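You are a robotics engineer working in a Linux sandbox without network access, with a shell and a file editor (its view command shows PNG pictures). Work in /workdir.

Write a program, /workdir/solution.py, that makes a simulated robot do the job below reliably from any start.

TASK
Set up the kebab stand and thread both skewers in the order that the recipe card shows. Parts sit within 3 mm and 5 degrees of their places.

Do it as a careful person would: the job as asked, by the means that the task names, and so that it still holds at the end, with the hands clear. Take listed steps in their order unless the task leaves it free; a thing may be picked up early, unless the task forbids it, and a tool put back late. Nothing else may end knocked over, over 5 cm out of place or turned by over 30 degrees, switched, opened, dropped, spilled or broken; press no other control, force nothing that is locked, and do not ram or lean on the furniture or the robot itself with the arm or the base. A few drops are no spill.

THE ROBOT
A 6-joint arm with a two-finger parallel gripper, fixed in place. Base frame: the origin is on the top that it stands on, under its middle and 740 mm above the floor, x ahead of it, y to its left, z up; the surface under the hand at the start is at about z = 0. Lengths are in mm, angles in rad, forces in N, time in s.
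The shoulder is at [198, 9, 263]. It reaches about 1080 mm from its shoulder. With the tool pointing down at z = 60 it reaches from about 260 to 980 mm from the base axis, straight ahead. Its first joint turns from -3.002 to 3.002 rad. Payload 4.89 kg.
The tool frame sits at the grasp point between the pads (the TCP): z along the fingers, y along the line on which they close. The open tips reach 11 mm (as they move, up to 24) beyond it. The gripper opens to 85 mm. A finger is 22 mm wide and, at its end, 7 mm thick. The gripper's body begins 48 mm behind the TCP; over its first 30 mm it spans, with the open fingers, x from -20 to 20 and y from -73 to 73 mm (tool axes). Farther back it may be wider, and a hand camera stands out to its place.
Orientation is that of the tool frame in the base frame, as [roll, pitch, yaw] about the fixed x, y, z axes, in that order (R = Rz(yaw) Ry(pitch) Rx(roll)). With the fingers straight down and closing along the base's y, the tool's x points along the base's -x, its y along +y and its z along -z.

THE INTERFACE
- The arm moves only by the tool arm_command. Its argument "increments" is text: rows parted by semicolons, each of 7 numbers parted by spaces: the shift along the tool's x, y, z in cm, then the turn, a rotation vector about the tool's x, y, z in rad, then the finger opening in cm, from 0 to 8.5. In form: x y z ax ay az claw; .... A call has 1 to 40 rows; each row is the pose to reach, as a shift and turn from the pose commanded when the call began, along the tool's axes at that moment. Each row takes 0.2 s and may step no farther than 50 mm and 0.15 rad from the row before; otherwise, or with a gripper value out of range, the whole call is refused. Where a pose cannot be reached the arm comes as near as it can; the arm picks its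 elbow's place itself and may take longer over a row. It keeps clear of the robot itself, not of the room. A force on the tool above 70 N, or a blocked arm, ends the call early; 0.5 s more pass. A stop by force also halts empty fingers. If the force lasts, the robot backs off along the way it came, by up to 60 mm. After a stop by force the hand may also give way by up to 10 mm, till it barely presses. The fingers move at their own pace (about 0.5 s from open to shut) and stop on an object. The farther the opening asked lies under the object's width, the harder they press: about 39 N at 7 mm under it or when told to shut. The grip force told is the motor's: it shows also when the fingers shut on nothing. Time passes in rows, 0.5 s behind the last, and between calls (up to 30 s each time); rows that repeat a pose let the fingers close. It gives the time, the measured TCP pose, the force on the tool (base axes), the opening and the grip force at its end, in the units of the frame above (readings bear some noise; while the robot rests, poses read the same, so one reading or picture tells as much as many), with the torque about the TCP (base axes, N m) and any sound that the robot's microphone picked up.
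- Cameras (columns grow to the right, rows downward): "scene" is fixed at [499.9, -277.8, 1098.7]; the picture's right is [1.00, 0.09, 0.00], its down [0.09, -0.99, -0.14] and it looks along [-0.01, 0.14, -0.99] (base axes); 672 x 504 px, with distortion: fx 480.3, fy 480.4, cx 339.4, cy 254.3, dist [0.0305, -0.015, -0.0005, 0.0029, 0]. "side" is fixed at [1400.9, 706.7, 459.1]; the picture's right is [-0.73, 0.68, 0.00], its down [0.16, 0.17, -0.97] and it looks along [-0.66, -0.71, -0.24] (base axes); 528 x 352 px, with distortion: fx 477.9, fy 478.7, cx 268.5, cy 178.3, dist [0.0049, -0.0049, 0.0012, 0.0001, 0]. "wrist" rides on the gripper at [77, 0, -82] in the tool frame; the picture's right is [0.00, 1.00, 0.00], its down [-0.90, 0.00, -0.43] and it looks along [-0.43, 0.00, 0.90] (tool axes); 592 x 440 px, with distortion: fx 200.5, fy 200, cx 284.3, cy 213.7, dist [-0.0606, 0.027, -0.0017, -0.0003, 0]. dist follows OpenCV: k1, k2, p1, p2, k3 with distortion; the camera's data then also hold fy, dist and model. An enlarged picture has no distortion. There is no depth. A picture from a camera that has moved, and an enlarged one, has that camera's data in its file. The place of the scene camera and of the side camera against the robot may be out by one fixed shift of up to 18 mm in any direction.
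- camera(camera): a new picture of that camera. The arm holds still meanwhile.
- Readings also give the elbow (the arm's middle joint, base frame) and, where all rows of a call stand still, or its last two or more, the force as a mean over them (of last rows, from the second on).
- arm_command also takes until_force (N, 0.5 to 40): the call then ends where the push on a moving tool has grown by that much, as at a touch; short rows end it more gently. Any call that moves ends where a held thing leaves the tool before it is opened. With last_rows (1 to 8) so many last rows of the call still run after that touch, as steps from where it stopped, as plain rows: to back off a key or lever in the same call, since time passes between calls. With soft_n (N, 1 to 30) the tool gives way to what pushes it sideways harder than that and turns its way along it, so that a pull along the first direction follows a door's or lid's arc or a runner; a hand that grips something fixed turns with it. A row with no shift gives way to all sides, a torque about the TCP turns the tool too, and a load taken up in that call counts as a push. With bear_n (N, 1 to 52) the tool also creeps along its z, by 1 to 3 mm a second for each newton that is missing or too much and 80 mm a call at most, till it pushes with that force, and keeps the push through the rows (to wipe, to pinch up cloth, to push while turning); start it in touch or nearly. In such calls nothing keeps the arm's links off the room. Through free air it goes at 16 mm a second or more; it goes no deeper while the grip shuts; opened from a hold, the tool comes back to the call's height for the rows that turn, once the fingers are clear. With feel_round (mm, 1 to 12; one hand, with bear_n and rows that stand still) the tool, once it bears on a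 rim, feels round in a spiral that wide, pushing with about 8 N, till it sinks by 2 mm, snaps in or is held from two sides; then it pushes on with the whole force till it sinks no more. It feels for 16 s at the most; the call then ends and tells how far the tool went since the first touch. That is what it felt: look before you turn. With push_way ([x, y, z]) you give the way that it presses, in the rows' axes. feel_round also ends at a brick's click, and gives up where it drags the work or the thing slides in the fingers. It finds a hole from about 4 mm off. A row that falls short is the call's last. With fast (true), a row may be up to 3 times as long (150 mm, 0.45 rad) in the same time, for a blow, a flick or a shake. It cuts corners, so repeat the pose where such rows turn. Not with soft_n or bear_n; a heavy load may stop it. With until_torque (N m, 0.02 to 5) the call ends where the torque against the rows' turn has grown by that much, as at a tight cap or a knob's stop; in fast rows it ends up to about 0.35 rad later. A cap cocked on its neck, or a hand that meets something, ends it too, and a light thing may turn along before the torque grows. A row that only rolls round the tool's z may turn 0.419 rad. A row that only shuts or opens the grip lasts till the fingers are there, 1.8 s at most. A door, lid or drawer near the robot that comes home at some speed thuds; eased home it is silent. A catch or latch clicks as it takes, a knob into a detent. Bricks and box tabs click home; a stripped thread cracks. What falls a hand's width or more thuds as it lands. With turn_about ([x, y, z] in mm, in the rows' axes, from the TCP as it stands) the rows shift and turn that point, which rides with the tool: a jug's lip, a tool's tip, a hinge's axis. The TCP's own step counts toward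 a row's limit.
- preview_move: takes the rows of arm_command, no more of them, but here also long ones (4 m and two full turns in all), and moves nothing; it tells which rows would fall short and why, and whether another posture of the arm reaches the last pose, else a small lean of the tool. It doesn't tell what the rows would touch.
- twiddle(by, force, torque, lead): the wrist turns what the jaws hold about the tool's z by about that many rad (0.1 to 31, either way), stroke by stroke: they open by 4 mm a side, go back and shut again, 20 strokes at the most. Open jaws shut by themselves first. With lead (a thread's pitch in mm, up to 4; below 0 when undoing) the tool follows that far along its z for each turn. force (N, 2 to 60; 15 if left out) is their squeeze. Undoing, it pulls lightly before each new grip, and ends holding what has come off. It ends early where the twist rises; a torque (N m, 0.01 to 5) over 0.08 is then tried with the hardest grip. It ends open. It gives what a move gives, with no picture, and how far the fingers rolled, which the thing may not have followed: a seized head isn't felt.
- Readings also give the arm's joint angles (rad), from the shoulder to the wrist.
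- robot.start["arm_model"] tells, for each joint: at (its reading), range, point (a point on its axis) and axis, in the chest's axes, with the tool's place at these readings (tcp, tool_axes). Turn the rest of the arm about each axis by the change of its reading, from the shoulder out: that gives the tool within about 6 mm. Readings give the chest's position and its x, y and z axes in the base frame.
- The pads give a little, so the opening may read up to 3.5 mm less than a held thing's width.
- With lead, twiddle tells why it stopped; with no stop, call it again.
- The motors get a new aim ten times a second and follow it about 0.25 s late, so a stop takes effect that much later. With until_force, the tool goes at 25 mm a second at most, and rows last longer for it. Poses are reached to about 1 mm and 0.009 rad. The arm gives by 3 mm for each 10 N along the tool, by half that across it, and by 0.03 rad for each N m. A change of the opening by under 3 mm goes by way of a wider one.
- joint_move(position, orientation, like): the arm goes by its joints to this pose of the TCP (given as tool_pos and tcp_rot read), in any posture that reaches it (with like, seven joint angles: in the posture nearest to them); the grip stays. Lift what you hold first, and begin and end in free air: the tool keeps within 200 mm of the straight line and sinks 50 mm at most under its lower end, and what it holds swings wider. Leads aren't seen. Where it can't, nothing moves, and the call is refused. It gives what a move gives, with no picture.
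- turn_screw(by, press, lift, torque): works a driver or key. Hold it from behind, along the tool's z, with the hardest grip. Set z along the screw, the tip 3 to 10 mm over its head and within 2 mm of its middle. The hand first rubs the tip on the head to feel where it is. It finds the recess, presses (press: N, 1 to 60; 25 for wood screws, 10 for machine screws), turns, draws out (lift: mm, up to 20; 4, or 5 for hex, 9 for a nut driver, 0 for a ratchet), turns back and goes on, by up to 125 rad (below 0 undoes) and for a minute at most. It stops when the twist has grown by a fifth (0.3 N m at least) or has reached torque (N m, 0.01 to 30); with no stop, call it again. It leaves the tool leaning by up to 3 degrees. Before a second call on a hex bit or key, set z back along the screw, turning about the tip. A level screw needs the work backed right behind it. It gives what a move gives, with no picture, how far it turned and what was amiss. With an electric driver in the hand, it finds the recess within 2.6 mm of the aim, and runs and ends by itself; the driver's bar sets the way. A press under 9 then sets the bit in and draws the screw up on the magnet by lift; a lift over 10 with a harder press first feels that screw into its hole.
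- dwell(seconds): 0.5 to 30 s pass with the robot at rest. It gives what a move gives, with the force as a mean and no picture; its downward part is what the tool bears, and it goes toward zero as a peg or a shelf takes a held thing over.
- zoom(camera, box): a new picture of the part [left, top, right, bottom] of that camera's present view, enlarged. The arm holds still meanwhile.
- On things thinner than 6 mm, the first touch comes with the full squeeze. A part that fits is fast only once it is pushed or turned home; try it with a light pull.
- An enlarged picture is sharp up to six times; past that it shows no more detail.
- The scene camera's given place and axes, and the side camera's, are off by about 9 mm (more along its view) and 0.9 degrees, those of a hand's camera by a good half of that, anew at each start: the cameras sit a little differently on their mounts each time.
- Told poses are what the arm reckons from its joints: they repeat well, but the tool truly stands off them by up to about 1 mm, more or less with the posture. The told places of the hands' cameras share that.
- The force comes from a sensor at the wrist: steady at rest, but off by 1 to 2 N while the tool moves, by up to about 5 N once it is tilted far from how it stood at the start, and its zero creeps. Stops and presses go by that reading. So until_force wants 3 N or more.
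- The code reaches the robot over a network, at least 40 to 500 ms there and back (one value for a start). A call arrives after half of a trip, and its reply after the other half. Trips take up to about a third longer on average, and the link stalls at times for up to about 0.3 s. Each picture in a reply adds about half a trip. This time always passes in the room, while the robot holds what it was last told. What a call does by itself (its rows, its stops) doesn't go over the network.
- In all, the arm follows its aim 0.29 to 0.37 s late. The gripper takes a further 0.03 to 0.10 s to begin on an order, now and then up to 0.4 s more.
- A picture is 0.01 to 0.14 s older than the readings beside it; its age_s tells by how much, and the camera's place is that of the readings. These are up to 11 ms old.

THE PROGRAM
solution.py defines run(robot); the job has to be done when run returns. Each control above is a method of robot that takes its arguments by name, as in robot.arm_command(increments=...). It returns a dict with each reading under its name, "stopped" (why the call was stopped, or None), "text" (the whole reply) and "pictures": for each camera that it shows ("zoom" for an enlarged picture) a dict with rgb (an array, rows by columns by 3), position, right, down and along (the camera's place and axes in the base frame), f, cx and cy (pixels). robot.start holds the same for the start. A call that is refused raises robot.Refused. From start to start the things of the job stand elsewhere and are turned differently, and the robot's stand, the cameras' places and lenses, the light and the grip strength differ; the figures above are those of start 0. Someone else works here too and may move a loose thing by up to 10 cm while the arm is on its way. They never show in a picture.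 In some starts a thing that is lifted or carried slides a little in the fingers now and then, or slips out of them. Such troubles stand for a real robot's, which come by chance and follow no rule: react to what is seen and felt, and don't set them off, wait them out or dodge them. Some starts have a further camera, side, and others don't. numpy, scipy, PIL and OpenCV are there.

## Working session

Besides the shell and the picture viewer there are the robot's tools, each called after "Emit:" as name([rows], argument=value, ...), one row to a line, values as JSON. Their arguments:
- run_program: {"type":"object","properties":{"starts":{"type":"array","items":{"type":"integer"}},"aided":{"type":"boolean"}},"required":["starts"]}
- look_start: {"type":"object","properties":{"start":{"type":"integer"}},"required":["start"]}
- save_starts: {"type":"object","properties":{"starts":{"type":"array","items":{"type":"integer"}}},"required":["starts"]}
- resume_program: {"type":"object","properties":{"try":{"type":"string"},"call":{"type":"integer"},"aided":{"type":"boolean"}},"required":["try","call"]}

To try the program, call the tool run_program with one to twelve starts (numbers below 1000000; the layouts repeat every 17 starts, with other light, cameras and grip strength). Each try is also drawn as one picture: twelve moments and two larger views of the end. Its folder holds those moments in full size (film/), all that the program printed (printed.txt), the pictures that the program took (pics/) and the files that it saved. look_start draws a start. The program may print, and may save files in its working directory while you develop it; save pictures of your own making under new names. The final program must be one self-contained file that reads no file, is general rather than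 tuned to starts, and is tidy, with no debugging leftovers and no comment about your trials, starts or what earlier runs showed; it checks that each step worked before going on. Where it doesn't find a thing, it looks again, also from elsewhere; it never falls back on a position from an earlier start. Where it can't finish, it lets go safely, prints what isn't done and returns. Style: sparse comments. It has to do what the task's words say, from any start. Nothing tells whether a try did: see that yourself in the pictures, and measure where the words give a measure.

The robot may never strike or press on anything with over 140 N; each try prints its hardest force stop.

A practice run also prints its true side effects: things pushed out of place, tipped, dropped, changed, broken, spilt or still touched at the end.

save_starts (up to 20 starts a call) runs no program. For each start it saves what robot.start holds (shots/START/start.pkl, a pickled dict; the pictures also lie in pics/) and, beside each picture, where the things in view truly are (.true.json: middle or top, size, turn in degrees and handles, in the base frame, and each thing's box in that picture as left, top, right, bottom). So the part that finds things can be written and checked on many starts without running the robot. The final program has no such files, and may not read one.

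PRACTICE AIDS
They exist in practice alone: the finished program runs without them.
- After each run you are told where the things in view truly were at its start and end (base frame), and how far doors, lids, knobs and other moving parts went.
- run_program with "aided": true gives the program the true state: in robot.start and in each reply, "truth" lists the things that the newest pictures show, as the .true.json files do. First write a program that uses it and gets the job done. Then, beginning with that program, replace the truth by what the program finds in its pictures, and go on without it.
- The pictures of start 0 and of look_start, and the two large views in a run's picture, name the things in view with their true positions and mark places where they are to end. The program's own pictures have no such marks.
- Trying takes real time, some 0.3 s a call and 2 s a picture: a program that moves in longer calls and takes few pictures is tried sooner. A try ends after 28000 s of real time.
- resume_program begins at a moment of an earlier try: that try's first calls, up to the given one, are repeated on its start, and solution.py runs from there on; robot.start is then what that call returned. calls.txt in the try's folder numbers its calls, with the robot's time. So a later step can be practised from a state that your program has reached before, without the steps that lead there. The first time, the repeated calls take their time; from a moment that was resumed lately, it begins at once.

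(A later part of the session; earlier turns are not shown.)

```bash
cd /workdir; ls; wc -l src/*.py; cat build.sh; diff -r src old/src_ctx7b
```

```text
build.sh
chkself.py
dev_log.py
dev_truth.py
devlib.py
ed.py
fitself.py
kin.py
lib0.py
mont.py
old
pics
plantest.py
plantest2.py
regress.py
runs
shots
show.py
solution.py
src
start0
sumrun.sh
tmp
tools.py
vdev.py
  245 src/a_geom.py
   45 src/b_things.py
  218 src/c_arm.py
   74 src/d_grips.py
   50 src/e_view.py
  206 src/f_fit.py
  137 src/g_find.py
   69 src/gs_stray.py
  351 src/h_eyes.py
  236 src/i_job.py
 1631 total
#!/bin/bash
# ./build.sh final | ./build.sh ["'trough','skewer'"]  (kinds that the dev wrapper drops once)
cd /workdir; if [ "$1" = final ]; then cat src/*.py > solution.py; else cat src/*.py dev_log.py | sed "s/^DROP=\[\]/DROP=[$1]/; s/^STOP=99/STOP=${2:-99}/" > solution.py; fi; python -c "import ast;ast.parse(open('/workdir/solution.py').read())"; python -m pyflakes solution.py 2>/dev/null | head; wc -l solution.py
diff -r src/a_geom.py old/src_ctx7b/a_geom.py
134c134,135
< MAST = [Solid(shift(-89, -171, 430), (0, 0, 330), 36), Solid(shift(-58, -176, 835), (45, 45, 45), 28, True)]
---
> MAST = [Solid(shift(-89, -171, 430), (0, 0, 330), 42), Solid(shift(-89, -171, 885), (0, 0, 45), 105)]
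> MAST_SWING = -2.4
diff -r src/c_arm.py old/src_ctx7b/c_arm.py
8,20d7
< # The wrist gets behind the mast only over its head.
< OVER_MAST = np.array([(-1.5, -0.25, 1.3, 1.3, 1.57, 0), (-1.6, -0.25, 0.5, 1.6, 1.57, 0), (-2.85, -0.25, 0.5, 1.6, 1.57, 0),
<                       (-2.85, 0.05, 0.33, 1.6, 1.57, 0), (-2.85, 0.08, 1.3, 1.8, 1.57, 0), (-2.85, 0.08, 1.8, 1.9, 1.5, -1)])
< 
< 
< def behind_mast(q):
<     return q[..., 0] < -2.4
< 
< 
< def way(q, other):
<     """About how far the arm has to go between these joint angles."""
<     return np.linalg.norm((q - other) * LEVER, axis=-1) + 3200 * (behind_mast(q) != behind_mast(other))
< 
61c48
<                 own = np.minimum(own, way(q, bar) - 40)
---
>                 own = np.minimum(own, np.linalg.norm((q - bar) * LEVER, axis=1) - 40)
83,88c70,73
<     def route(self, start, goal, effort):
<         """The corners of a free path between two sets of joint angles."""
<         if behind_mast(start) != behind_mast(goal):
<             over = list(OVER_MAST[::-1] if behind_mast(start) else OVER_MAST)
<             return self.route(start, over[0], effort) + over[1:-1] + self.route(over[-1], goal, effort)
<         ends, gap = np.array([start, goal]), self._transit_gap()
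---
>     def route(self, goal, effort):
>         """Joint angles from here to the goal, as the corners of a free path."""
>         ends = np.vstack([self.q, self.kin.joints(goal)])
>         gap = self._transit_gap()
100,101c85,86
<         def raised(level):
<             return self.kin.joints([shift(z=max(level - pose[2, 3], 0)) @ pose for pose in self.kin.forward(ends)[0]])
---
>         def raised(pose, level):
>             return self.kin.joints(shift(z=max(level - pose[2, 3], 0)) @ pose)[0]
103c88
<         paths = ([start, *raised(level), goal] for level in (0, 130, 210, 280, 380))
---
>         paths = ([ends[0], raised(self.pose, level), raised(goal, level), ends[1]] for level in (0, 130, 210, 280, 380))
170c155
<             path = self.route(self.q, self.kin.joints(goal)[0], effort)
---
>             path = self.route(goal, effort)
diff -r src/d_grips.py old/src_ctx7b/d_grips.py
45,46c45,49
<     top = q[-len(spins):]
<     travel = (way(top, near) + way(top, arm.q) * taking) / 400 + 8 * sum(way(top, shunned) < 150 for shunned in arm.shunned)
---
>     def way(other):
>         return np.linalg.norm((q[-len(spins):] - other) * LEVER, axis=1)
> 
>     travel = (way(near) + way(arm.q) * taking) / 400 + 8 * sum(way(shunned) < 150 for shunned in arm.shunned)
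>     travel += 8 * ((q[-len(spins):, 0] < MAST_SWING) != (near[0] < MAST_SWING))
diff -r src/h_eyes.py old/src_ctx7b/h_eyes.py
80c80
<         cost = np.arccos(np.clip(lines @ sight, -1, 1)) / 0.15 + way(q, arm.q) / 250
---
>         cost = np.arccos(np.clip(lines @ sight, -1, 1)) / 0.15 + np.linalg.norm((q - arm.q) * LEVER, axis=1) / 250
```

```bash
cd /workdir; cat src/a_geom.py src/b_things.py src/c_arm.py
```

```text
"""Sets up the kebab stand and threads both skewers in the order of the recipe card.

Lengths are in mm. A pose is a 4 x 4 matrix in the base frame.
"""
import collections
import itertools
import re

import cv2
import numpy as np
from scipy import ndimage
from scipy.optimize import linear_sum_assignment
from scipy.spatial import Delaunay
from scipy.spatial.transform import Rotation

UP = np.array([0.0, 0.0, 1.0])
DEG = np.pi / 180


class Trouble(Exception):
    """A step did not work."""


class NoWay(Trouble):
    """The arm cannot get where it should."""


# ---------------------------------------------------------------- geometry

def unit(v):
    return v / np.maximum(np.linalg.norm(v, axis=-1, keepdims=True), 1e-9)


def shift(x=0.0, y=0.0, z=0.0):
    pose = np.eye(4)
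    pose[:3, 3] = x, y, z
    return pose


def turn(x=0.0, y=0.0, z=0.0):
    pose = np.eye(4)
    pose[:3, :3] = Rotation.from_rotvec([x, y, z]).as_matrix()
    return pose


def nudge(step):
    return shift(*step[:3]) @ turn(*step[3:])


def step_between(a, b):
    """The shift and the rotation vector from pose a to pose b, in a's axes."""
    d = np.linalg.inv(a) @ b
    return np.r_[d[:3, 3], Rotation.from_matrix(d[:3, :3]).as_rotvec()]


def apart(a, b):
    step = step_between(a, b)
    return np.linalg.norm(step[:3]), np.linalg.norm(step[3:])


def close(a, b, mm, rad=np.pi):
    far, turned = apart(a, b)
    return far < mm and turned <= rad


def line(a, b, mm=8.0, rad=0.05):
    step = step_between(a, b)
    count = int(max(np.linalg.norm(step[:3]) / mm, np.linalg.norm(step[3:]) / rad)) + 1
    return np.array([a @ nudge(step * k / count) for k in range(1, count + 1)])


def apply(pose, points):
    return np.asarray(points, float) @ np.swapaxes(pose[..., :3, :3], -1, -2) + pose[..., None, :3, 3]


def along_axis(centre, axis):
    """A pose whose z is the axis and whose y is level."""
    axis = unit(np.asarray(axis, float))
    y = unit(np.cross(UP, axis)) if abs(axis[2]) < 0.99999 else np.array([0.0, 1.0, 0.0])
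    pose = shift(*centre)
    pose[:3, :3] = np.column_stack([np.cross(y, axis), y, axis])
    return pose


def levelled(pose, z=0.0):
    return shift(*pose[:2, 3], z) @ turn(z=np.arctan2(pose[1, 0], pose[0, 0]))


def lean(pose):
    return np.arccos(np.clip(pose[2, 2], -1, 1))


def ring(radius, z, count=40, x=0.0, y=0.0):
    a = np.arange(count) * 2 * np.pi / count
    return np.column_stack([x + radius * np.cos(a), y + radius * np.sin(a), np.full(count, float(z))])


def grid(xs, ys, zs):
    return np.array(list(itertools.product(xs, ys, zs)), float)


class Solid:
    """A box or a drum with rounded edges; with two sides of no length it is a rod."""

    def __init__(self, pose, half, radius=0.0, drum=False):
        self.inverse, self.half, self.radius, self.drum = np.linalg.inv(pose), np.array(half, float), radius, drum
        self.top = pose[2, 3] + np.abs(pose[2, :3]) @ self.half + radius

    def distance(self, points):
        local = np.abs(points @ self.inverse[:3, :3].T + self.inverse[:3, 3])
        if self.drum:
            local[..., 0], local[..., 1] = np.hypot(local[..., 0], local[..., 1]), 0
        over = local - self.half
        outside = np.maximum(over, 0)
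        return np.sqrt(np.einsum('...i,...i', outside, outside)) + np.minimum(over.max(-1), 0) - self.radius

    def hides(self, points, eye):
        start, end = apply(self.inverse, points), apply(self.inverse, [eye])
        half = self.half + self.radius
        crossings = (np.array([[-half], [half]]) - start) / (end - start + 1e-9)
        return np.maximum(crossings.min(0).max(1), 0.01) < np.minimum(crossings.max(0).min(1), 1)


def rod_distance(points, a, b):
    d = b - a
    t = np.clip(((points - a) * d).sum(-1) / (d * d).sum(-1), 0, 1)
    return np.linalg.norm(points - a - t[..., None] * d, axis=-1)


# ---------------------------------------------------------------- the robot's shape

DOWN = turn(np.pi)
PLATE = Solid(shift(6, -42, 83), (136, 170, 17))
MAST = [Solid(shift(-89, -171, 430), (0, 0, 330), 36), Solid(shift(-58, -176, 835), (45, 45, 45), 28, True)]
COLUMN = [Solid(shift(60, 0, 200), (0, 0, 75), 76), Solid(shift(0, 0, -40), (0, 0, 60), 115)]


def finger_reach(width):
    """How far the fingertips reach beyond the TCP at this opening."""
    return np.sqrt(57.15 ** 2 - (width / 2 - 5.1) ** 2) - 32.7


def hand_balls(width):
    """The hand as balls (x, y, z, radius) in the tool frame."""
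    tip, gap = finger_reach(width), width / 2
    finger = [(x, gap + y, tip, 0) for x in (-11, 0, 11) for y in (0, 7)]
    finger += [(x, gap + 4.5, tip - z, 4.5) for x in (-6.5, 0, 6.5) for z in (6, 13)]
    finger += [(x, gap + 7, tip - z, 7) for x in (-4.5, 4.5) for z in (21, 32)]
    finger += [(0, gap + 17, tip - 50, 17), (0, gap / 2 + 35, tip - 75, 21), (0, 52, tip - 100, 22), (0, 20, -70, 22)]
    finger = np.array(finger, float)
    body = [(0, 0, -69, 21), (0, 0, -105, 42), (0, 0, -140, 44), (-45, 0, -83, 24), (-45, 0, -103, 24),
            (82, 0, -90, 25), (55, 0, -106, 13)]
    return np.vstack([finger, finger * [1, -1, 1, 1], body])


def hand_solids(pose, width):
    """The parts of the hand that hide things from its camera."""
    tip, gap = finger_reach(width), width / 2
    solids = [Solid(pose @ shift(0, 0, -85), (22, 75, 38))]
    for side in (1, -1):
        solids += [Solid(pose @ shift(0, side * (gap + 4), tip - 19), (11.5, 4.5, 19.5)),
                   Solid(pose @ shift(0, side * (gap + 11), tip - 32), (9, 5, 22)),
                   Solid(pose @ shift(0, side * (gap + 24), tip - 70), (18, 24, 25))]
    return solids


class Kinematics:
    """The arm in its elbow-up posture, solved in closed form."""

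    def __init__(self, start):
        model = start['arm_model']
        real = [i for i, axis in enumerate(model['axis']) if any(axis)]
        point, axis, limit = (np.array(model[key], float)[real] for key in ('point', 'axis', 'range'))
        self.shoulder = np.array(start['chest position']) + point[0]
        self.upper, self.fore = (np.linalg.norm(np.cross(point[i + 1] - point[i], axis[1])) for i in (1, 2))
        self.offset = (point[4] - point[0]) @ axis[1]
        self.wrist = (point[4] - point[5]) @ axis[4]
        self.hand = (np.array(model['tcp']) - point[4]) @ axis[5]
        self.low = np.maximum(limit[:, 0] + 0.04, [-9, -1.0, 0.25, -9, 0.3, -9])
        self.high = np.minimum(limit[:, 1] - 0.04, [9, 9, 2.72, 9, np.pi - 0.3, 9])

    @staticmethod
    def _plane(swing):
        out = np.column_stack([np.cos(swing), np.sin(swing), 0 * swing])
        return out, np.cross(UP, out)

    def joints(self, poses):
        """Joint angles for each pose; not numbers where it is out of reach."""
        poses = np.reshape(poses, (-1, 4, 4))
        x, z = poses[:, :3, 0], poses[:, :3, 2]
        centre = poses[:, :3, 3] - self.hand * z - self.shoulder
        with np.errstate(invalid='ignore'):
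            swing = np.arctan2(centre[:, 1], centre[:, 0]) - np.arcsin(self.offset / np.hypot(*centre[:, :2].T))
            swing = (swing + np.pi) % (2 * np.pi) - np.pi
            out, side = self._plane(swing)
            link = unit(np.cross(z, side))
            end = centre - self.wrist * link
            far, high = (end * out).sum(1), end[:, 2]
            bend = np.arccos((far ** 2 + high ** 2 - self.upper ** 2 - self.fore ** 2) / (2 * self.upper * self.fore))
            lift = np.arctan2(far, high) - np.arctan2(self.fore * np.sin(bend), self.upper + self.fore * np.cos(bend))
            return np.column_stack([swing, lift, bend, lift + bend - np.arctan2(-link[:, 2], (link * out).sum(1)),
                                    np.arccos((z * side).sum(1)),
                                    np.arctan2(-(x * np.cross(z, link)).sum(1), -(x * link).sum(1))])

    def forward(self, q):
        """The tool's poses, and the elbow, the forearm's end and the axes out, side and link."""
        out, side = self._plane(q[:, 0])
        sin, cos = (lambda a: np.sin(a)[:, None]), (lambda a: np.cos(a)[:, None])
        elbow = self.shoulder + self.upper * (sin(q[:, 1]) * out + cos(q[:, 1]) * UP)
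        end = elbow + self.fore * (sin(q[:, 1] + q[:, 2]) * out + cos(q[:, 1] + q[:, 2]) * UP)
        pitch = q[:, 1] + q[:, 2] - q[:, 3]
        link = cos(pitch) * out - sin(pitch) * UP
        z = np.cross(side, link) * sin(q[:, 4]) + side * cos(q[:, 4])
        x = -link * cos(q[:, 5]) - np.cross(z, link) * sin(q[:, 5])
        poses = np.tile(np.eye(4), (len(q), 1, 1))
        poses[:, :3] = np.stack([x, np.cross(z, x), z, end + self.offset * side + self.wrist * link + self.hand * z], -1)
        return poses, (elbow, end, out, side, link)

    def arm_balls(self, q):
        """The tool's poses, and balls that cover the links; the wrist's come last."""
        poses, (elbow, end, _, side, link) = self.forward(q)
        corner = end + self.offset * side
        balls = [(self.shoulder + t * (elbow - self.shoulder) + 138 * side, 56) for t in (0.25, 0.4, 0.55, 0.7, 0.85)]
        balls += [(elbow + t * side, 66) for t in (-5, 50, 105, 155)]
        balls += [(elbow + t * (end - elbow) + 7 * side, 44) for t in np.linspace(0.15, 0.9, 9)]
        balls += [(end + t * side, 48) for t in (-25, 20, 75)]
        balls += [(corner + t * link, 48) for t in (-25, 30, self.wrist)]
        balls += [(corner + self.wrist * link + t * poses[:, :3, 2], 46) for t in (-25, 35, 70)]
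        return poses, np.stack([c for c, _ in balls], 1), np.array([r for _, r in balls], float)

    def self_gap(self, q, arm, hand):
        """The least distance between parts of the robot; arm and hand are (centres, radii)."""
        _, (elbow, end, out, side, link) = self.forward(q)
        centres, radii = np.concatenate([arm[0], hand[0]], 1), np.r_[arm[1], hand[1]]
        gaps = [solid.distance(centres) - radii for solid in MAST + [PLATE]]
        centres, radii = centres[:, len(arm[1]) - 9:], radii[len(arm[1]) - 9:]
        gaps += [solid.distance(centres) - radii for solid in COLUMN]
        elbow, end, side = elbow[:, None], end[:, None], side[:, None]
        gaps.append(rod_distance(centres, self.shoulder - 5 * side, self.shoulder + 160 * side) - radii - 80)
        gaps.append(rod_distance(centres, self.shoulder + 138 * side, elbow + 138 * side) - radii - 58)
        gaps.append(rod_distance(hand[0], elbow + 7 * side, end + 7 * side) - hand[1] - 45)
        gap = np.min([g.min(1) for g in gaps], 0)
        ahead = ((end[:, 0] + self.wrist * link - self.shoulder) * out).sum(1)
        inside = np.all((q > self.low) & (q < self.high), 1) & (ahead > 60)
        return np.where(inside, gap, -100.0)


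# ---------------------------------------------------------------- the things

# Width, height and radius of the edges.
FOODS = {'potato': (39, 28, 12), 'shallot': (35, 24, 6), 'zucchini': (40, 20, 1), 'tomato': (32, 27, 12)}
SOCKETS, SOCKET_TOP, STAND_TOP, HOLDER_TOP, BOARD_TOP = (-50, 50), 36.0, 12.0, 26.0, 10.0
FOOT, DISC, TIP = 21.0, 3.0, 122.0
CARD_FACE = shift(0, -3, 10.5) @ turn(59 * DEG)
FLAT = ('stand', 'trough', 'holder', 'board')

# A piece of food has its origin in its middle, a skewer under its disc, the card under its front edge
# and any other thing under its middle. The last solid of the card is the wall behind it.
SOLIDS = {
    'stand': [(shift(z=6), (100, 50, 6), 0)] + [(shift(x, 0, 24), (10, 10, 12), 0, True) for x in SOCKETS],
    'trough': [(shift(z=2), (90, 29, 2), 0)] + [(shift(x, 0, 8.5), (2, 29, 8.5), 0) for x in (-88, 88)]
              + [(shift(0, y, 8.5), (90, 2, 8.5), 0) for y in (-27, 27)],
    'holder': [(shift(z=13), (75, 25, 13), 0)],
    'board': [(shift(z=5), (140, 85, 5), 0)],
    'skewer': [(shift(z=(TIP - FOOT) / 2), (0, 0, (TIP + FOOT) / 2 - 3), 3), (shift(z=1.5), (13, 13, 1.5), 0, True)],
    'card': [(CARD_FACE @ shift(0, 149, -3), (212, 151, 6), 0), (CARD_FACE @ shift(0, 130, -80), (175, 130, 80), 0),
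             (shift(0, 695, 0), (3000, 500, 3000), 0)],
    **{kind: [(np.eye(4), np.array([width, width, height]) / 2 - edge, edge, True)] for kind, (width, height, edge) in FOODS.items()},
}
BALLS = {
    'trough': [(*p, 8.5) for p in grid(np.linspace(-84, 84, 9), (-23, 0, 23), (8.5,))],
    'skewer': [(0, 0, z, 4) for z in np.linspace(4 - FOOT, TIP - 4, 12)] + [(0, 0, 2, 13)],
    **{kind: [(0, 0, 0, size[0] / 2)] for kind, size in FOODS.items()},
}
LYING = {'trough': np.eye(4), 'skewer': shift(-50, 0, 13) @ turn(y=95.5 * DEG),
         **{kind: shift(z=size[1] / 2) for kind, size in FOODS.items()}}


class Thing:
    """The doubt tells by how much the pose may be off; the seat is where it sits on the stand, once it does."""

    def __init__(self, kind, pose, doubt=0.0, fallen=False):
        self.kind, self.pose, self.doubt, self.fallen, self.seat = kind, pose, doubt, fallen, None

    @property
    def place(self):
        return self.pose[:3, 3]

    def solids(self):
        return [Solid(self.pose @ pose, *shape) for pose, *shape in SOLIDS[self.kind]]


# ---------------------------------------------------------------- moving

LEVER = np.array([750.0, 750.0, 600.0, 350.0, 300.0, 120.0])
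MARGIN, CRUISE = 20.0, 30.0

# The wrist gets behind the mast only over its head.
OVER_MAST = np.array([(-1.5, -0.25, 1.3, 1.3, 1.57, 0), (-1.6, -0.25, 0.5, 1.6, 1.57, 0), (-2.85, -0.25, 0.5, 1.6, 1.57, 0),
                      (-2.85, 0.05, 0.33, 1.6, 1.57, 0), (-2.85, 0.08, 1.3, 1.8, 1.57, 0), (-2.85, 0.08, 1.8, 1.9, 1.5, -1)])


def behind_mast(q):
    return q[..., 0] < -2.4


def way(q, other):
    """About how far the arm has to go between these joint angles."""
    return np.linalg.norm((q - other) * LEVER, axis=-1) + 3200 * (behind_mast(q) != behind_mast(other))


class Arm:
    """Moves the robot along paths that keep clear of itself and of the known things."""

    def __init__(self, robot, things):
        self.robot, self.things, self.kin = robot, things, Kinematics(robot.start)
        self.random = np.random.default_rng(0)
        self.opening, self.load, self.hold = 85.0, None, None
        self.barred, self.shunned, self.offset = [], [], np.zeros(3)
        self._read(robot.start)

    def _read(self, reply):
        self.pose = shift(*reply['tool_pos'] + self.offset)
        self.pose[:3, :3] = Rotation.from_euler('xyz', reply['tcp_rot']).as_matrix()
        self.q = np.delete(reply['joint angles'], 2)
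        self.width, self.squeeze = reply['gripper_width'], reply['grip_force']
        if self.load:
            self.load.pose = self.pose @ self.hold

    def solids(self):
        _, centres, radii = self.kin.arm_balls(self.q[None])
        links = [Solid(shift(*centre), (0, 0, 0), 0.8 * radius) for centre, radius in zip(centres[0], radii)]
        return hand_solids(self.pose, self.width) + links + MAST + COLUMN + [PLATE]

    def gauge(self, opening, load=None, skip=(), floor=0.0):
        """A function of joint angles: the gaps to the robot itself and to the room."""
        balls = hand_balls(opening)
        if load:
            extra = np.array(BALLS[load[0]], float)
            balls = np.vstack([balls, np.column_stack([apply(load[1], extra[:, :3]), extra[:, 3]])])
        solids = [solid for thing in self.things if thing is not self.load and thing not in skip
                  for solid in thing.solids()]

        def gaps(q):
            valid = np.isfinite(q).all(1)
            q = np.nan_to_num(q)
            poses, centres, radii = self.kin.arm_balls(q)
            hand = apply(poses, balls[:, :3])
            own = self.kin.self_gap(q, (centres, radii), (hand, balls[:, 3]))
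            for bar in self.barred:
                own = np.minimum(own, way(q, bar) - 40)
            centres, radii = np.concatenate([centres, hand], 1), np.r_[radii, balls[:, 3]]
            low = centres[..., 2] - radii
            room, radii = low - floor, np.broadcast_to(radii, low.shape)
            for solid in solids:
                near = low < solid.top + 50
                room[near] = np.minimum(room[near], solid.distance(centres[near]) - radii[near])
            return np.where(valid, own, -100), room.min(1)
        return gaps

    def _transit_gap(self):
        gaps = self.gauge(self.width, self.load and (self.load.kind, self.hold), floor=CRUISE)

        def gap(q):
            own, room = gaps(q)
            return np.minimum(own + MARGIN - 4, room)
        return gap

    @staticmethod
    def _between(a, b, mm=14.0):
        return np.linspace(a, b, int(np.linalg.norm((b - a) * LEVER) / mm) + 2)

    def route(self, start, goal, effort):
        """The corners of a free path between two sets of joint angles."""
        if behind_mast(start) != behind_mast(goal):
            over = list(OVER_MAST[::-1] if behind_mast(start) else OVER_MAST)
            return self.route(start, over[0], effort) + over[1:-1] + self.route(over[-1], goal, effort)
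        ends, gap = np.array([start, goal]), self._transit_gap()
        at_ends = gap(ends)
        if at_ends[1] < -CRUISE:
            raise NoWay('the arm cannot get there')

        def advance(a, b):
            """The farthest free point from a toward b, and whether it is b."""
            q = self._between(a, b)
            away = np.linalg.norm((q[:, None] - ends) * LEVER, axis=2)
            bad = np.flatnonzero(gap(q) < np.minimum(MARGIN, (at_ends - 2 + 0.08 * away).min(1)))
            return (b, True) if not len(bad) else (q[max(bad[0] - 2, 0)], False)

        def raised(level):
            return self.kin.joints([shift(z=max(level - pose[2, 3], 0)) @ pose for pose in self.kin.forward(ends)[0]])

        paths = ([start, *raised(level), goal] for level in (0, 130, 210, 280, 380))
        path = next((p for p in paths if np.isfinite(p).all() and all(advance(a, b)[1] for a, b in zip(p, p[1:]))), None)
        if path is None:
            path = self._grow(ends, advance, effort)
        for _ in range(15 * (len(path) > 4) * len(path)):
            i, j = sorted(self.random.choice(len(path) - 1, 2))
            a, b = (path[k] + self.random.random() * (path[k + 1] - path[k]) for k in (i, j))
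            if i < j and advance(a, b)[1]:
                path = path[:i + 1] + [a, b] + path[j + 1:]
        return path

    def _grow(self, ends, advance, effort):
        """Grows a random tree from either end until the two meet."""
        trees = [([end], [0]) for end in ends]
        low, high = np.maximum(self.kin.low, -3.0), np.minimum(self.kin.high, 3.5)
        low[0], high[0] = max(low[0], ends[:, 0].min() - 0.6), min(high[0], ends[:, 0].max() + 0.6)
        for step in range(effort):
            aim = self.random.uniform(low, high)
            if self.random.random() < 0.6:
                aim = np.where(self.random.random(6) < 0.5, aim, ends[self.random.integers(2)])
            for k in (step % 2, 1 - step % 2):
                nodes, parents = trees[k]
                far = np.linalg.norm((np.array(nodes) - aim) * LEVER, axis=1)
                i, meeting = int(far.argmin()), k != step % 2
                if not meeting:
                    aim = nodes[i] + (aim - nodes[i]) * min(1.0, 350 / max(far[i], 1))
                aim, whole = advance(nodes[i], aim)
                if np.array_equal(aim, nodes[i]) and not whole:
                    break
                nodes.append(aim)
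                parents.append(i)
                if meeting and whole:
                    halves = []
                    for nodes, parents in trees:
                        chain = [len(nodes) - 1]
                        while chain[-1]:
                            chain.append(parents[chain[-1]])
                        halves.append([nodes[i] for i in chain])
                    return halves[0][::-1] + halves[1][1:]
        raise NoWay('no free path')

    def _rows(self, poses):
        rows = [np.r_[step_between(self.pose, pose) * [0.1, 0.1, 0.1, 1, 1, 1], self.opening / 10] for pose in poses]
        return '; '.join(' '.join(f'{value:.4f}' for value in row) for row in rows)

    def _allowed(self, poses):
        """Asks the controller where the path passes close to the robot itself."""
        q = self.kin.joints(poses)
        if self.gauge(self.width)(q)[0].min() > 25:
            return True
        short = re.search(r'fall short\D*(\d+)', self.robot.preview_move(increments=self._rows(poses))['text'])
        if short:
            self.barred.append(np.nan_to_num(q[int(short.group(1)) - 1]))
        return not short

    def _send(self, poses, **guard):
        """Runs the rows; tells whether a force ended them."""
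        reply = self.robot.arm_command(increments=self._rows(poses), **guard)
        self._read(reply)
        if self.load and reply['stopped'] and 'left' in reply['stopped']:
            if not self.holding():
                raise Trouble('it slipped from the fingers')
            return self._send(poses[int(np.argmin([apart(self.pose, pose)[0] for pose in poses])):], **guard)
        return bool(reply['stopped'])

    def travel(self, goal, effort=4000):
        for _ in range(6):
            path = self.route(self.q, self.kin.joints(goal)[0], effort)
            q = np.vstack([self._between(a, b, 3.0) for a, b in zip(path, path[1:])])
            poses = self.kin.forward(q)[0]
            pace = np.clip(1.2 * self._transit_gap()(q), 14, 42)
            time = np.max([np.linalg.norm(np.diff(poses[:, :3, 3], axis=0), axis=1) / pace[1:],
                           np.linalg.norm(np.diff(poses[:, :3, :3], axis=0), axis=(1, 2)) / 0.17,
                           np.abs(np.diff(q, axis=0)).max(1) / 0.16], 0).cumsum()
            rows = poses[1:][np.searchsorted(time, np.linspace(0, time[-1], int(time[-1]) + 2)[1:])]
            rows[-1] = goal
            for part in np.array_split(rows, (len(rows) - 1) // 24 + 1):
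                if not self._allowed(part):
                    break
                if self._send(part):
                    raise Trouble('the arm met something on its way')
                if apart(self.pose, part[-1])[0] > 10:
                    break
            else:
                return
        raise NoWay('the arm cannot get there')

    def slide(self, goal, mm=20.0, force=None):
        """Goes straight; tells whether it touched something on the way."""
        rows = line(self.pose, goal, max(mm, apart(self.pose, goal)[0] / 38), 0.1)
        if not self._allowed(rows):
            raise NoWay('the arm would meet itself')
        return self._send(rows, **({'until_force': force} if force else {}))

    def feel_round(self, mm):
        """Presses down in a small spiral until the held thing finds its way in."""
        self._send([self.pose] * 4, bear_n=8, feel_round=mm, push_way=list(-self.pose[2, :3]))

    def grip(self, opening):
        self.opening = float(np.clip(opening, 0, 85))
        self._send([self.pose] * 2)

    def pinch(self, width, force):
        """Shuts the fingers little by little until they press with this force."""
        for opening in np.arange(width - 4.5, width - 11, -1.5):
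            self.grip(opening)
            if self.squeeze >= force:
                return

    @property
    def filled(self):
        return self.squeeze > 1 and self.width > 2

    def holding(self):
        self._read(self.robot.dwell(seconds=1.0))
        return self.filled
```

```bash
cd /workdir; cat src/d_grips.py src/i_job.py
```

```text
# ---------------------------------------------------------------- choosing a grip

HOVER, REGRIP = 70.0, 25.0
WIDTH = {'trough': 58.0, 'skewer': 5.0, **{kind: float(size[0]) for kind, size in FOODS.items()}}
Stance = collections.namedtuple('Stance', 'cost pose opening')


def holds(kind):
    """The ways to hold a thing, the best first: (cost, the thing's pose in the tool frame)."""
    if kind == 'trough':
        ways = [(abs(tilt) / 15 + abs(x) / 12, (x, 0, 4 + 11 * np.sin(abs(tilt) * DEG)), tilt, finger_reach(57))
                for tilt in (0, 12, -12, 24, -24, 36, -36, 48, -48) for x in (0, 20, -20, 40, -40)]
        ways += [(2 * z, (0, 0, z), 0, finger_reach(57)) for z in (7, 10)]
    elif kind == 'skewer':
        ways = [(abs(tilt) / 15 + 2 * (tilt > 10) + (depth > 12) + (z > 90), (0, 0, z), tilt, depth)
                for tilt in (0, 10, -12, -24, -36, -48, -60, -72, -84) for z, depth in ((80, 8), (98, 8), (80, 20))]
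        ways += [(depth / 2 + z / 50 + 3 * (tilt > 0), (0, 0, z), tilt, depth) for depth in (17, 19.5, 21, 22)
                 for z, tilt in ((38, -62), (48, -72), (58, -80), (68, -86), (25, 65), (35, 78), (48, 90),
                                 (22, -90), (22, 90), (22, -110), (22, 110), (22, -125), (22, 125))]
    else:
        ways = [(abs(tilt) / 12 + (depth - 12) / 5, (0, 0, min(abs(tilt), 60) / 14), tilt, depth)
                for tilt in (0, 15, -15, 30, 45, 60, 75, 90) for depth in (12, 15, 18)]
    ways = [(cost, np.linalg.inv(shift(*at) @ DOWN @ turn(y=tilt * DEG) @ shift(z=-depth)))
            for cost, at, tilt, depth in ways]
    return sorted(ways, key=lambda way: way[0])


def stance(arm, kind, place, hold, rise, next_to=None):
    """The best tool pose that holds a thing at this place and can rise from it.

    With next_to, the joint angles at the thing's goal, the thing is yet to be taken there.
    """
    taking, near = next_to is not None, arm.q if next_to is None else next_to
    spins = np.arange(0, 360, 180 if kind == 'trough' else 10) * DEG
    poses = np.array([place @ turn(z=spin) for spin in spins]) @ np.linalg.inv(hold)
    q = arm.kin.joints(np.array([shift(z=z) @ poses for z in np.linspace(0, rise, 5)]))
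    flat = [thing for thing in arm.things if thing.kind in FLAT]
    itself = [thing for thing in arm.things if thing.kind == kind and close(thing.pose, place, 5)]

    def least(opening, **options):
        return [gap.reshape(5, -1).min(0) for gap in arm.gauge(opening, **options)(q)]

    top = q[-len(spins):]
    travel = (way(top, near) + way(top, arm.q) * taking) / 400 + 8 * sum(way(top, shunned) < 150 for shunned in arm.shunned)
    best, shut = Stance(np.inf, None, None), least(WIDTH[kind], skip=itself)[1]
    for extra, surcharge in ((24, 0), (14, 1), (8, 4)) if taking else ((12, 0),):
        opening = WIDTH[kind] + extra
        own, room = least(opening, skip=flat, floor=-50)
        cost = travel + surcharge + np.maximum(min(14, extra / 2) - room, 0) / 2.5 + np.maximum(22 - own, 0) / 8
        if taking:
            cost += np.maximum(18 - least(opening, skip=flat + itself, floor=-50)[1], 0) / 6
        free = (own > 0) & (room > 2.5) & (np.minimum(shut, least(opening, skip=itself)[1]) > 1.2)
        k = int(np.where(free, cost, np.inf).argmin())
        if free[k] and cost[k] < best.cost:
            best = Stance(cost[k], poses[k], opening)
    return best


def choose_grip(arm, thing, goal, rise):
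    """The stance for taking a thing that suits its goal as well, or else one that merely gets it."""
    best = Stance(np.inf, None, None)
    flips = [np.eye(4)] + [turn(np.pi)] * int(thing.kind in FOODS and lean(thing.pose) > 60 * DEG)
    least = (np.linalg.norm(goal[:3, 3] - thing.place) + np.linalg.norm(arm.pose[:3, 3] - thing.place)) / 500
    for suiting, (cost, hold) in itertools.product((True, False), holds(thing.kind)):
        if cost + least + 1 + REGRIP * (not suiting) > best.cost:
            continue
        there = stance(arm, thing.kind, goal, hold, rise) if suiting else Stance(REGRIP, arm.pose, None)
        for flip in flips * int(there.cost < np.inf):
            here = stance(arm, thing.kind, thing.pose @ flip, hold, HOVER, arm.kin.joints(there.pose)[0])
            if cost + here.cost + there.cost < best.cost:
                best = here._replace(cost=cost + here.cost + there.cost)
    return best


# ---------------------------------------------------------------- the job

PINCH = 9.0


class Seat:
    """A place on the stand, with the heights over it where a thing enters and where it is let go."""

    def __init__(self, kind, x, z):
        self.kind, self.pose = kind, shift(x, 0, z)
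        if kind in FOODS:
            self.entry, self.release = SOCKET_TOP + TIP + FOODS[kind][1] / 2 - z, max(SOCKET_TOP + TIP - 50 - z, 6.0)
        else:
            self.entry, self.release = SOCKET_TOP - STAND_TOP if kind == 'trough' else FOOT, 0.0
        self.rise = self.entry - self.release + 12


def seats(order):
    places = [Seat('trough', 0, STAND_TOP)] + [Seat('skewer', x, SOCKET_TOP) for x in SOCKETS]
    level = SOCKET_TOP + DISC
    for kind in order:
        places += [Seat(kind, x, level + FOODS[kind][1] / 2) for x in SOCKETS]
        level += FOODS[kind][1]
    return places


class Job:
    def __init__(self, robot):
        self.arm = Arm(robot, [])
        self.eyes = Eyes(robot, self.arm)
        self.open = seats(FOODS)
        self.origin = self.lost = None

    def do(self):
        self.eyes.survey()
        self.open = seats(self.eyes.read_card())
        while self.open:
            self.fill(self.open[0])
            self.open.pop(0)

    def fill(self, seat):
        regrip = False
        for attempt in range(10):
            try:
                if regrip:
                    self.set_down()
                if self.lost is not None and self.recover(seat):
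                    return
                if not self.arm.load:
                    self.take(seat)
                return self.put(seat)
            except Trouble as trouble:
                print(f'{seat.kind}: {trouble}')
                regrip = self.still_held() and (attempt % 3 == 2 or isinstance(trouble, NoWay))
        raise Trouble(f'gave up on the {seat.kind}')

    def still_held(self):
        arm = self.arm
        if arm.load and not arm.holding():
            self.part_with(WIDTH[arm.load.kind] + 12, HOVER)
        return bool(arm.load)

    def part_with(self, opening, height):
        """Opens the fingers and rises; where the thing is then remains to be seen."""
        arm = self.arm
        arm.things.remove(arm.load)
        arm.load, self.lost = None, arm.load.place
        arm.grip(opening)
        self.rise(height)

    def recover(self, seat):
        """Looks for what was lost; tells whether it has ended in its seat."""
        eyes = self.eyes
        if np.linalg.norm((self.lost - self.goal(seat)[:3, 3])[:2]) < 150:
            eyes.regain_stand()
            if self.confirm(seat):
                return True
        if seat.kind == 'skewer':
            eyes.note_fallen(self.lost)
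        eyes.find(seat.kind, sum(other.kind == seat.kind for other in self.open), self.lost)
        self.lost = None
        return False

    def confirm(self, seat):
        """Tells whether the seat is filled, and if so lists the thing in it."""
        thing = Thing(seat.kind, self.eyes.stand.pose @ seat.pose)
        thing.seat = seat.pose
        self.arm.things.append(thing)
        if self.eyes.sits(thing):
            self.lost = None
            return True
        self.arm.things.remove(thing)
        return False

    def goal(self, seat):
        return self.eyes.stand.pose @ seat.pose @ shift(z=seat.release)

    def rise(self, height):
        self.arm.slide(shift(z=height) @ self.arm.pose)

    def approach(self, pose):
        try:
            self.arm.travel(pose)
        except NoWay:
            self.arm.shunned.append(self.arm.kin.joints(pose)[0])
            raise

    def take(self, seat):
        arm, eyes = self.arm, self.eyes
        eyes.find(seat.kind)
        thing = min(eyes.loose(seat.kind), key=lambda thing: thing.doubt / 8 - 50 * thing.fallen
                    + min(choose_grip(arm, thing, self.goal(seat), seat.rise).cost, 99))
        for look in range(4):
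            _, pose, opening = choose_grip(arm, thing, self.goal(seat), seat.rise)
            if pose is None and look:
                raise NoWay('no room to take it')
            if pose is None:
                eyes.go_and_see(thing.place, 240)
            elif look and close(arm.pose, shift(z=HOVER) @ pose, 30, 0.5):
                break
            else:
                arm.opening = opening
                self.approach(shift(z=HOVER) @ pose)
            eyes.note(eyes.picture(), keep=thing)
            if not eyes.inspect(thing, min(2 + thing.doubt / 3, 10)):
                arm.things.remove(thing)
                if thing.kind == 'skewer':
                    eyes.note_fallen(thing.place)
                raise Trouble('it is not where it was')
        arm.opening, self.origin = opening, thing.pose
        arm.slide(shift(z=HOVER - 20) @ pose)
        try:
            self.grasp(thing, pose)
        except Trouble:
            if arm.load:
                self.part_with(opening, HOVER)
            else:
                arm.grip(opening)
                arm.slide(shift(z=HOVER) @ pose)
                arm.shunned.append(arm.q)
            raise

    def grasp(self, thing, pose):
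        """Goes down to the thing, shuts the fingers on it and lifts it."""
        arm, eyes = self.arm, self.eyes
        arm.slide(pose, 8, force=8)
        if not close(arm.pose, pose, 4) or not eyes.inspect(thing, 1.5) or not close(thing.pose, self.origin, 4):
            raise Trouble('it is not between the fingers')
        if thing.kind in FOODS:
            arm.pinch(WIDTH[thing.kind], PINCH)
        else:
            arm.grip(WIDTH[thing.kind] + 2)
            arm.grip(WIDTH[thing.kind] - 10)
        if abs(arm.width - WIDTH[thing.kind] + 1) > min(4.5, WIDTH[thing.kind] / 2) or arm.squeeze < PINCH / 2:
            raise Trouble('the fingers did not get it')
        arm.load, arm.hold = thing, np.linalg.inv(arm.pose) @ thing.pose
        arm.hold[1, 3] = 0
        self.rise(50)
        if not arm.filled or not eyes.inspect_load() or thing.place[2] < self.origin[2, 3] + 38:
            arm.slide(pose, 8, force=4)
            raise Trouble('it did not come up with the fingers')

    def put(self, seat):
        arm, eyes, thing = self.arm, self.eyes, self.arm.load
        regained = False
        for look in range(4):
            _, end, opening = stance(arm, thing.kind, self.goal(seat), arm.hold, seat.rise)
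            if end is None:
                raise NoWay('no room to set it in this grip')
            if look and close(arm.pose, shift(z=seat.rise) @ end, 6, 0.2):
                break
            self.approach(shift(z=seat.rise) @ end)
            if not eyes.inspect_load():
                raise Trouble('it does not show in the fingers')
            if not eyes.inspect_stand() and not regained:
                eyes.regain_stand()
                regained = True
        else:
            raise Trouble('it does not come to rest over its place')
        arm.slide(shift(z=seat.rise - 8) @ end)
        arm.slide(shift(z=-3 * (seat.release == 0)) @ end, 5, force=5)
        if thing.kind not in FOODS and arm.pose[2, 3] - end[2, 3] > 5:
            arm.feel_round(4)
        if arm.pose[2, 3] - end[2, 3] > max(5, (seat.rise - 36) * (thing.kind in FOODS)):
            arm.slide(shift(z=seat.rise) @ end, 8)
            eyes.regain_stand()
            raise Trouble('it did not go on')
        self.part_with(opening, max(HOVER, seat.rise + 13))
        if not self.confirm(seat):
            raise Trouble('it does not sit in its place')

    def free_places(self, thing):
        """Roomy places where the thing could lie on the table, amid the other things."""
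        others, middle = [other for other in self.arm.things if other is not thing], self.eyes.middle
        spots = middle + grid(np.arange(-250, 251, 25), np.arange(-250, 251, 25), (0,))
        spots = spots[Delaunay([other.place[:2] for other in others] + [(0, 0)]).find_simplex(spots[:, :2]) >= 0]
        places = np.array([shift(*spot) @ turn(z=heading * DEG) @ LYING[thing.kind] for spot in spots
                           for heading in range(0, 1 if thing.kind in FOODS else 360, 45)]).reshape(-1, 4, 4)
        points = apply(places, np.array(BALLS[thing.kind])[:, :3])
        room = np.min([solid.distance(points).min(1) for other in others for solid in other.solids()], 0)
        cost = np.linalg.norm(places[:, :3, 3] - middle, axis=1) / 8 - np.minimum(room, 70)
        return [places[k] for k in np.argsort(cost)[:40] if room[k] > 25]

    def set_down(self):
        """Puts what the hand holds on a free spot, or back where it came from."""
        arm, thing = self.arm, self.arm.load
        for place in self.free_places(thing) * (thing.kind != 'skewer' or thing.fallen) + [self.origin]:
            _, end, opening = stance(arm, thing.kind, shift(z=4) @ place, arm.hold, 40)
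            if end is not None:
                break
        else:
            place, end, opening = self.origin, self.origin @ np.linalg.inv(arm.hold), WIDTH[thing.kind] + 12
        self.approach(shift(z=40) @ end)
        arm.slide(shift(z=-6) @ end, 5, force=4)
        arm.load = None
        arm.grip(opening)
        thing.pose, thing.doubt = place, 6.0
        self.rise(HOVER)

    def finish(self):
        if self.still_held():
            self.set_down()
        self.rise(max(260 - self.arm.pose[2, 3], 1))


def run(robot):
    job = Job(robot)
    for step in (job.do, job.finish):
        try:
            step()
        except (Trouble, robot.Refused) as trouble:
            print(trouble)
    if job.open:
        print('Not done:', ', '.join(seat.kind for seat in job.open))
```

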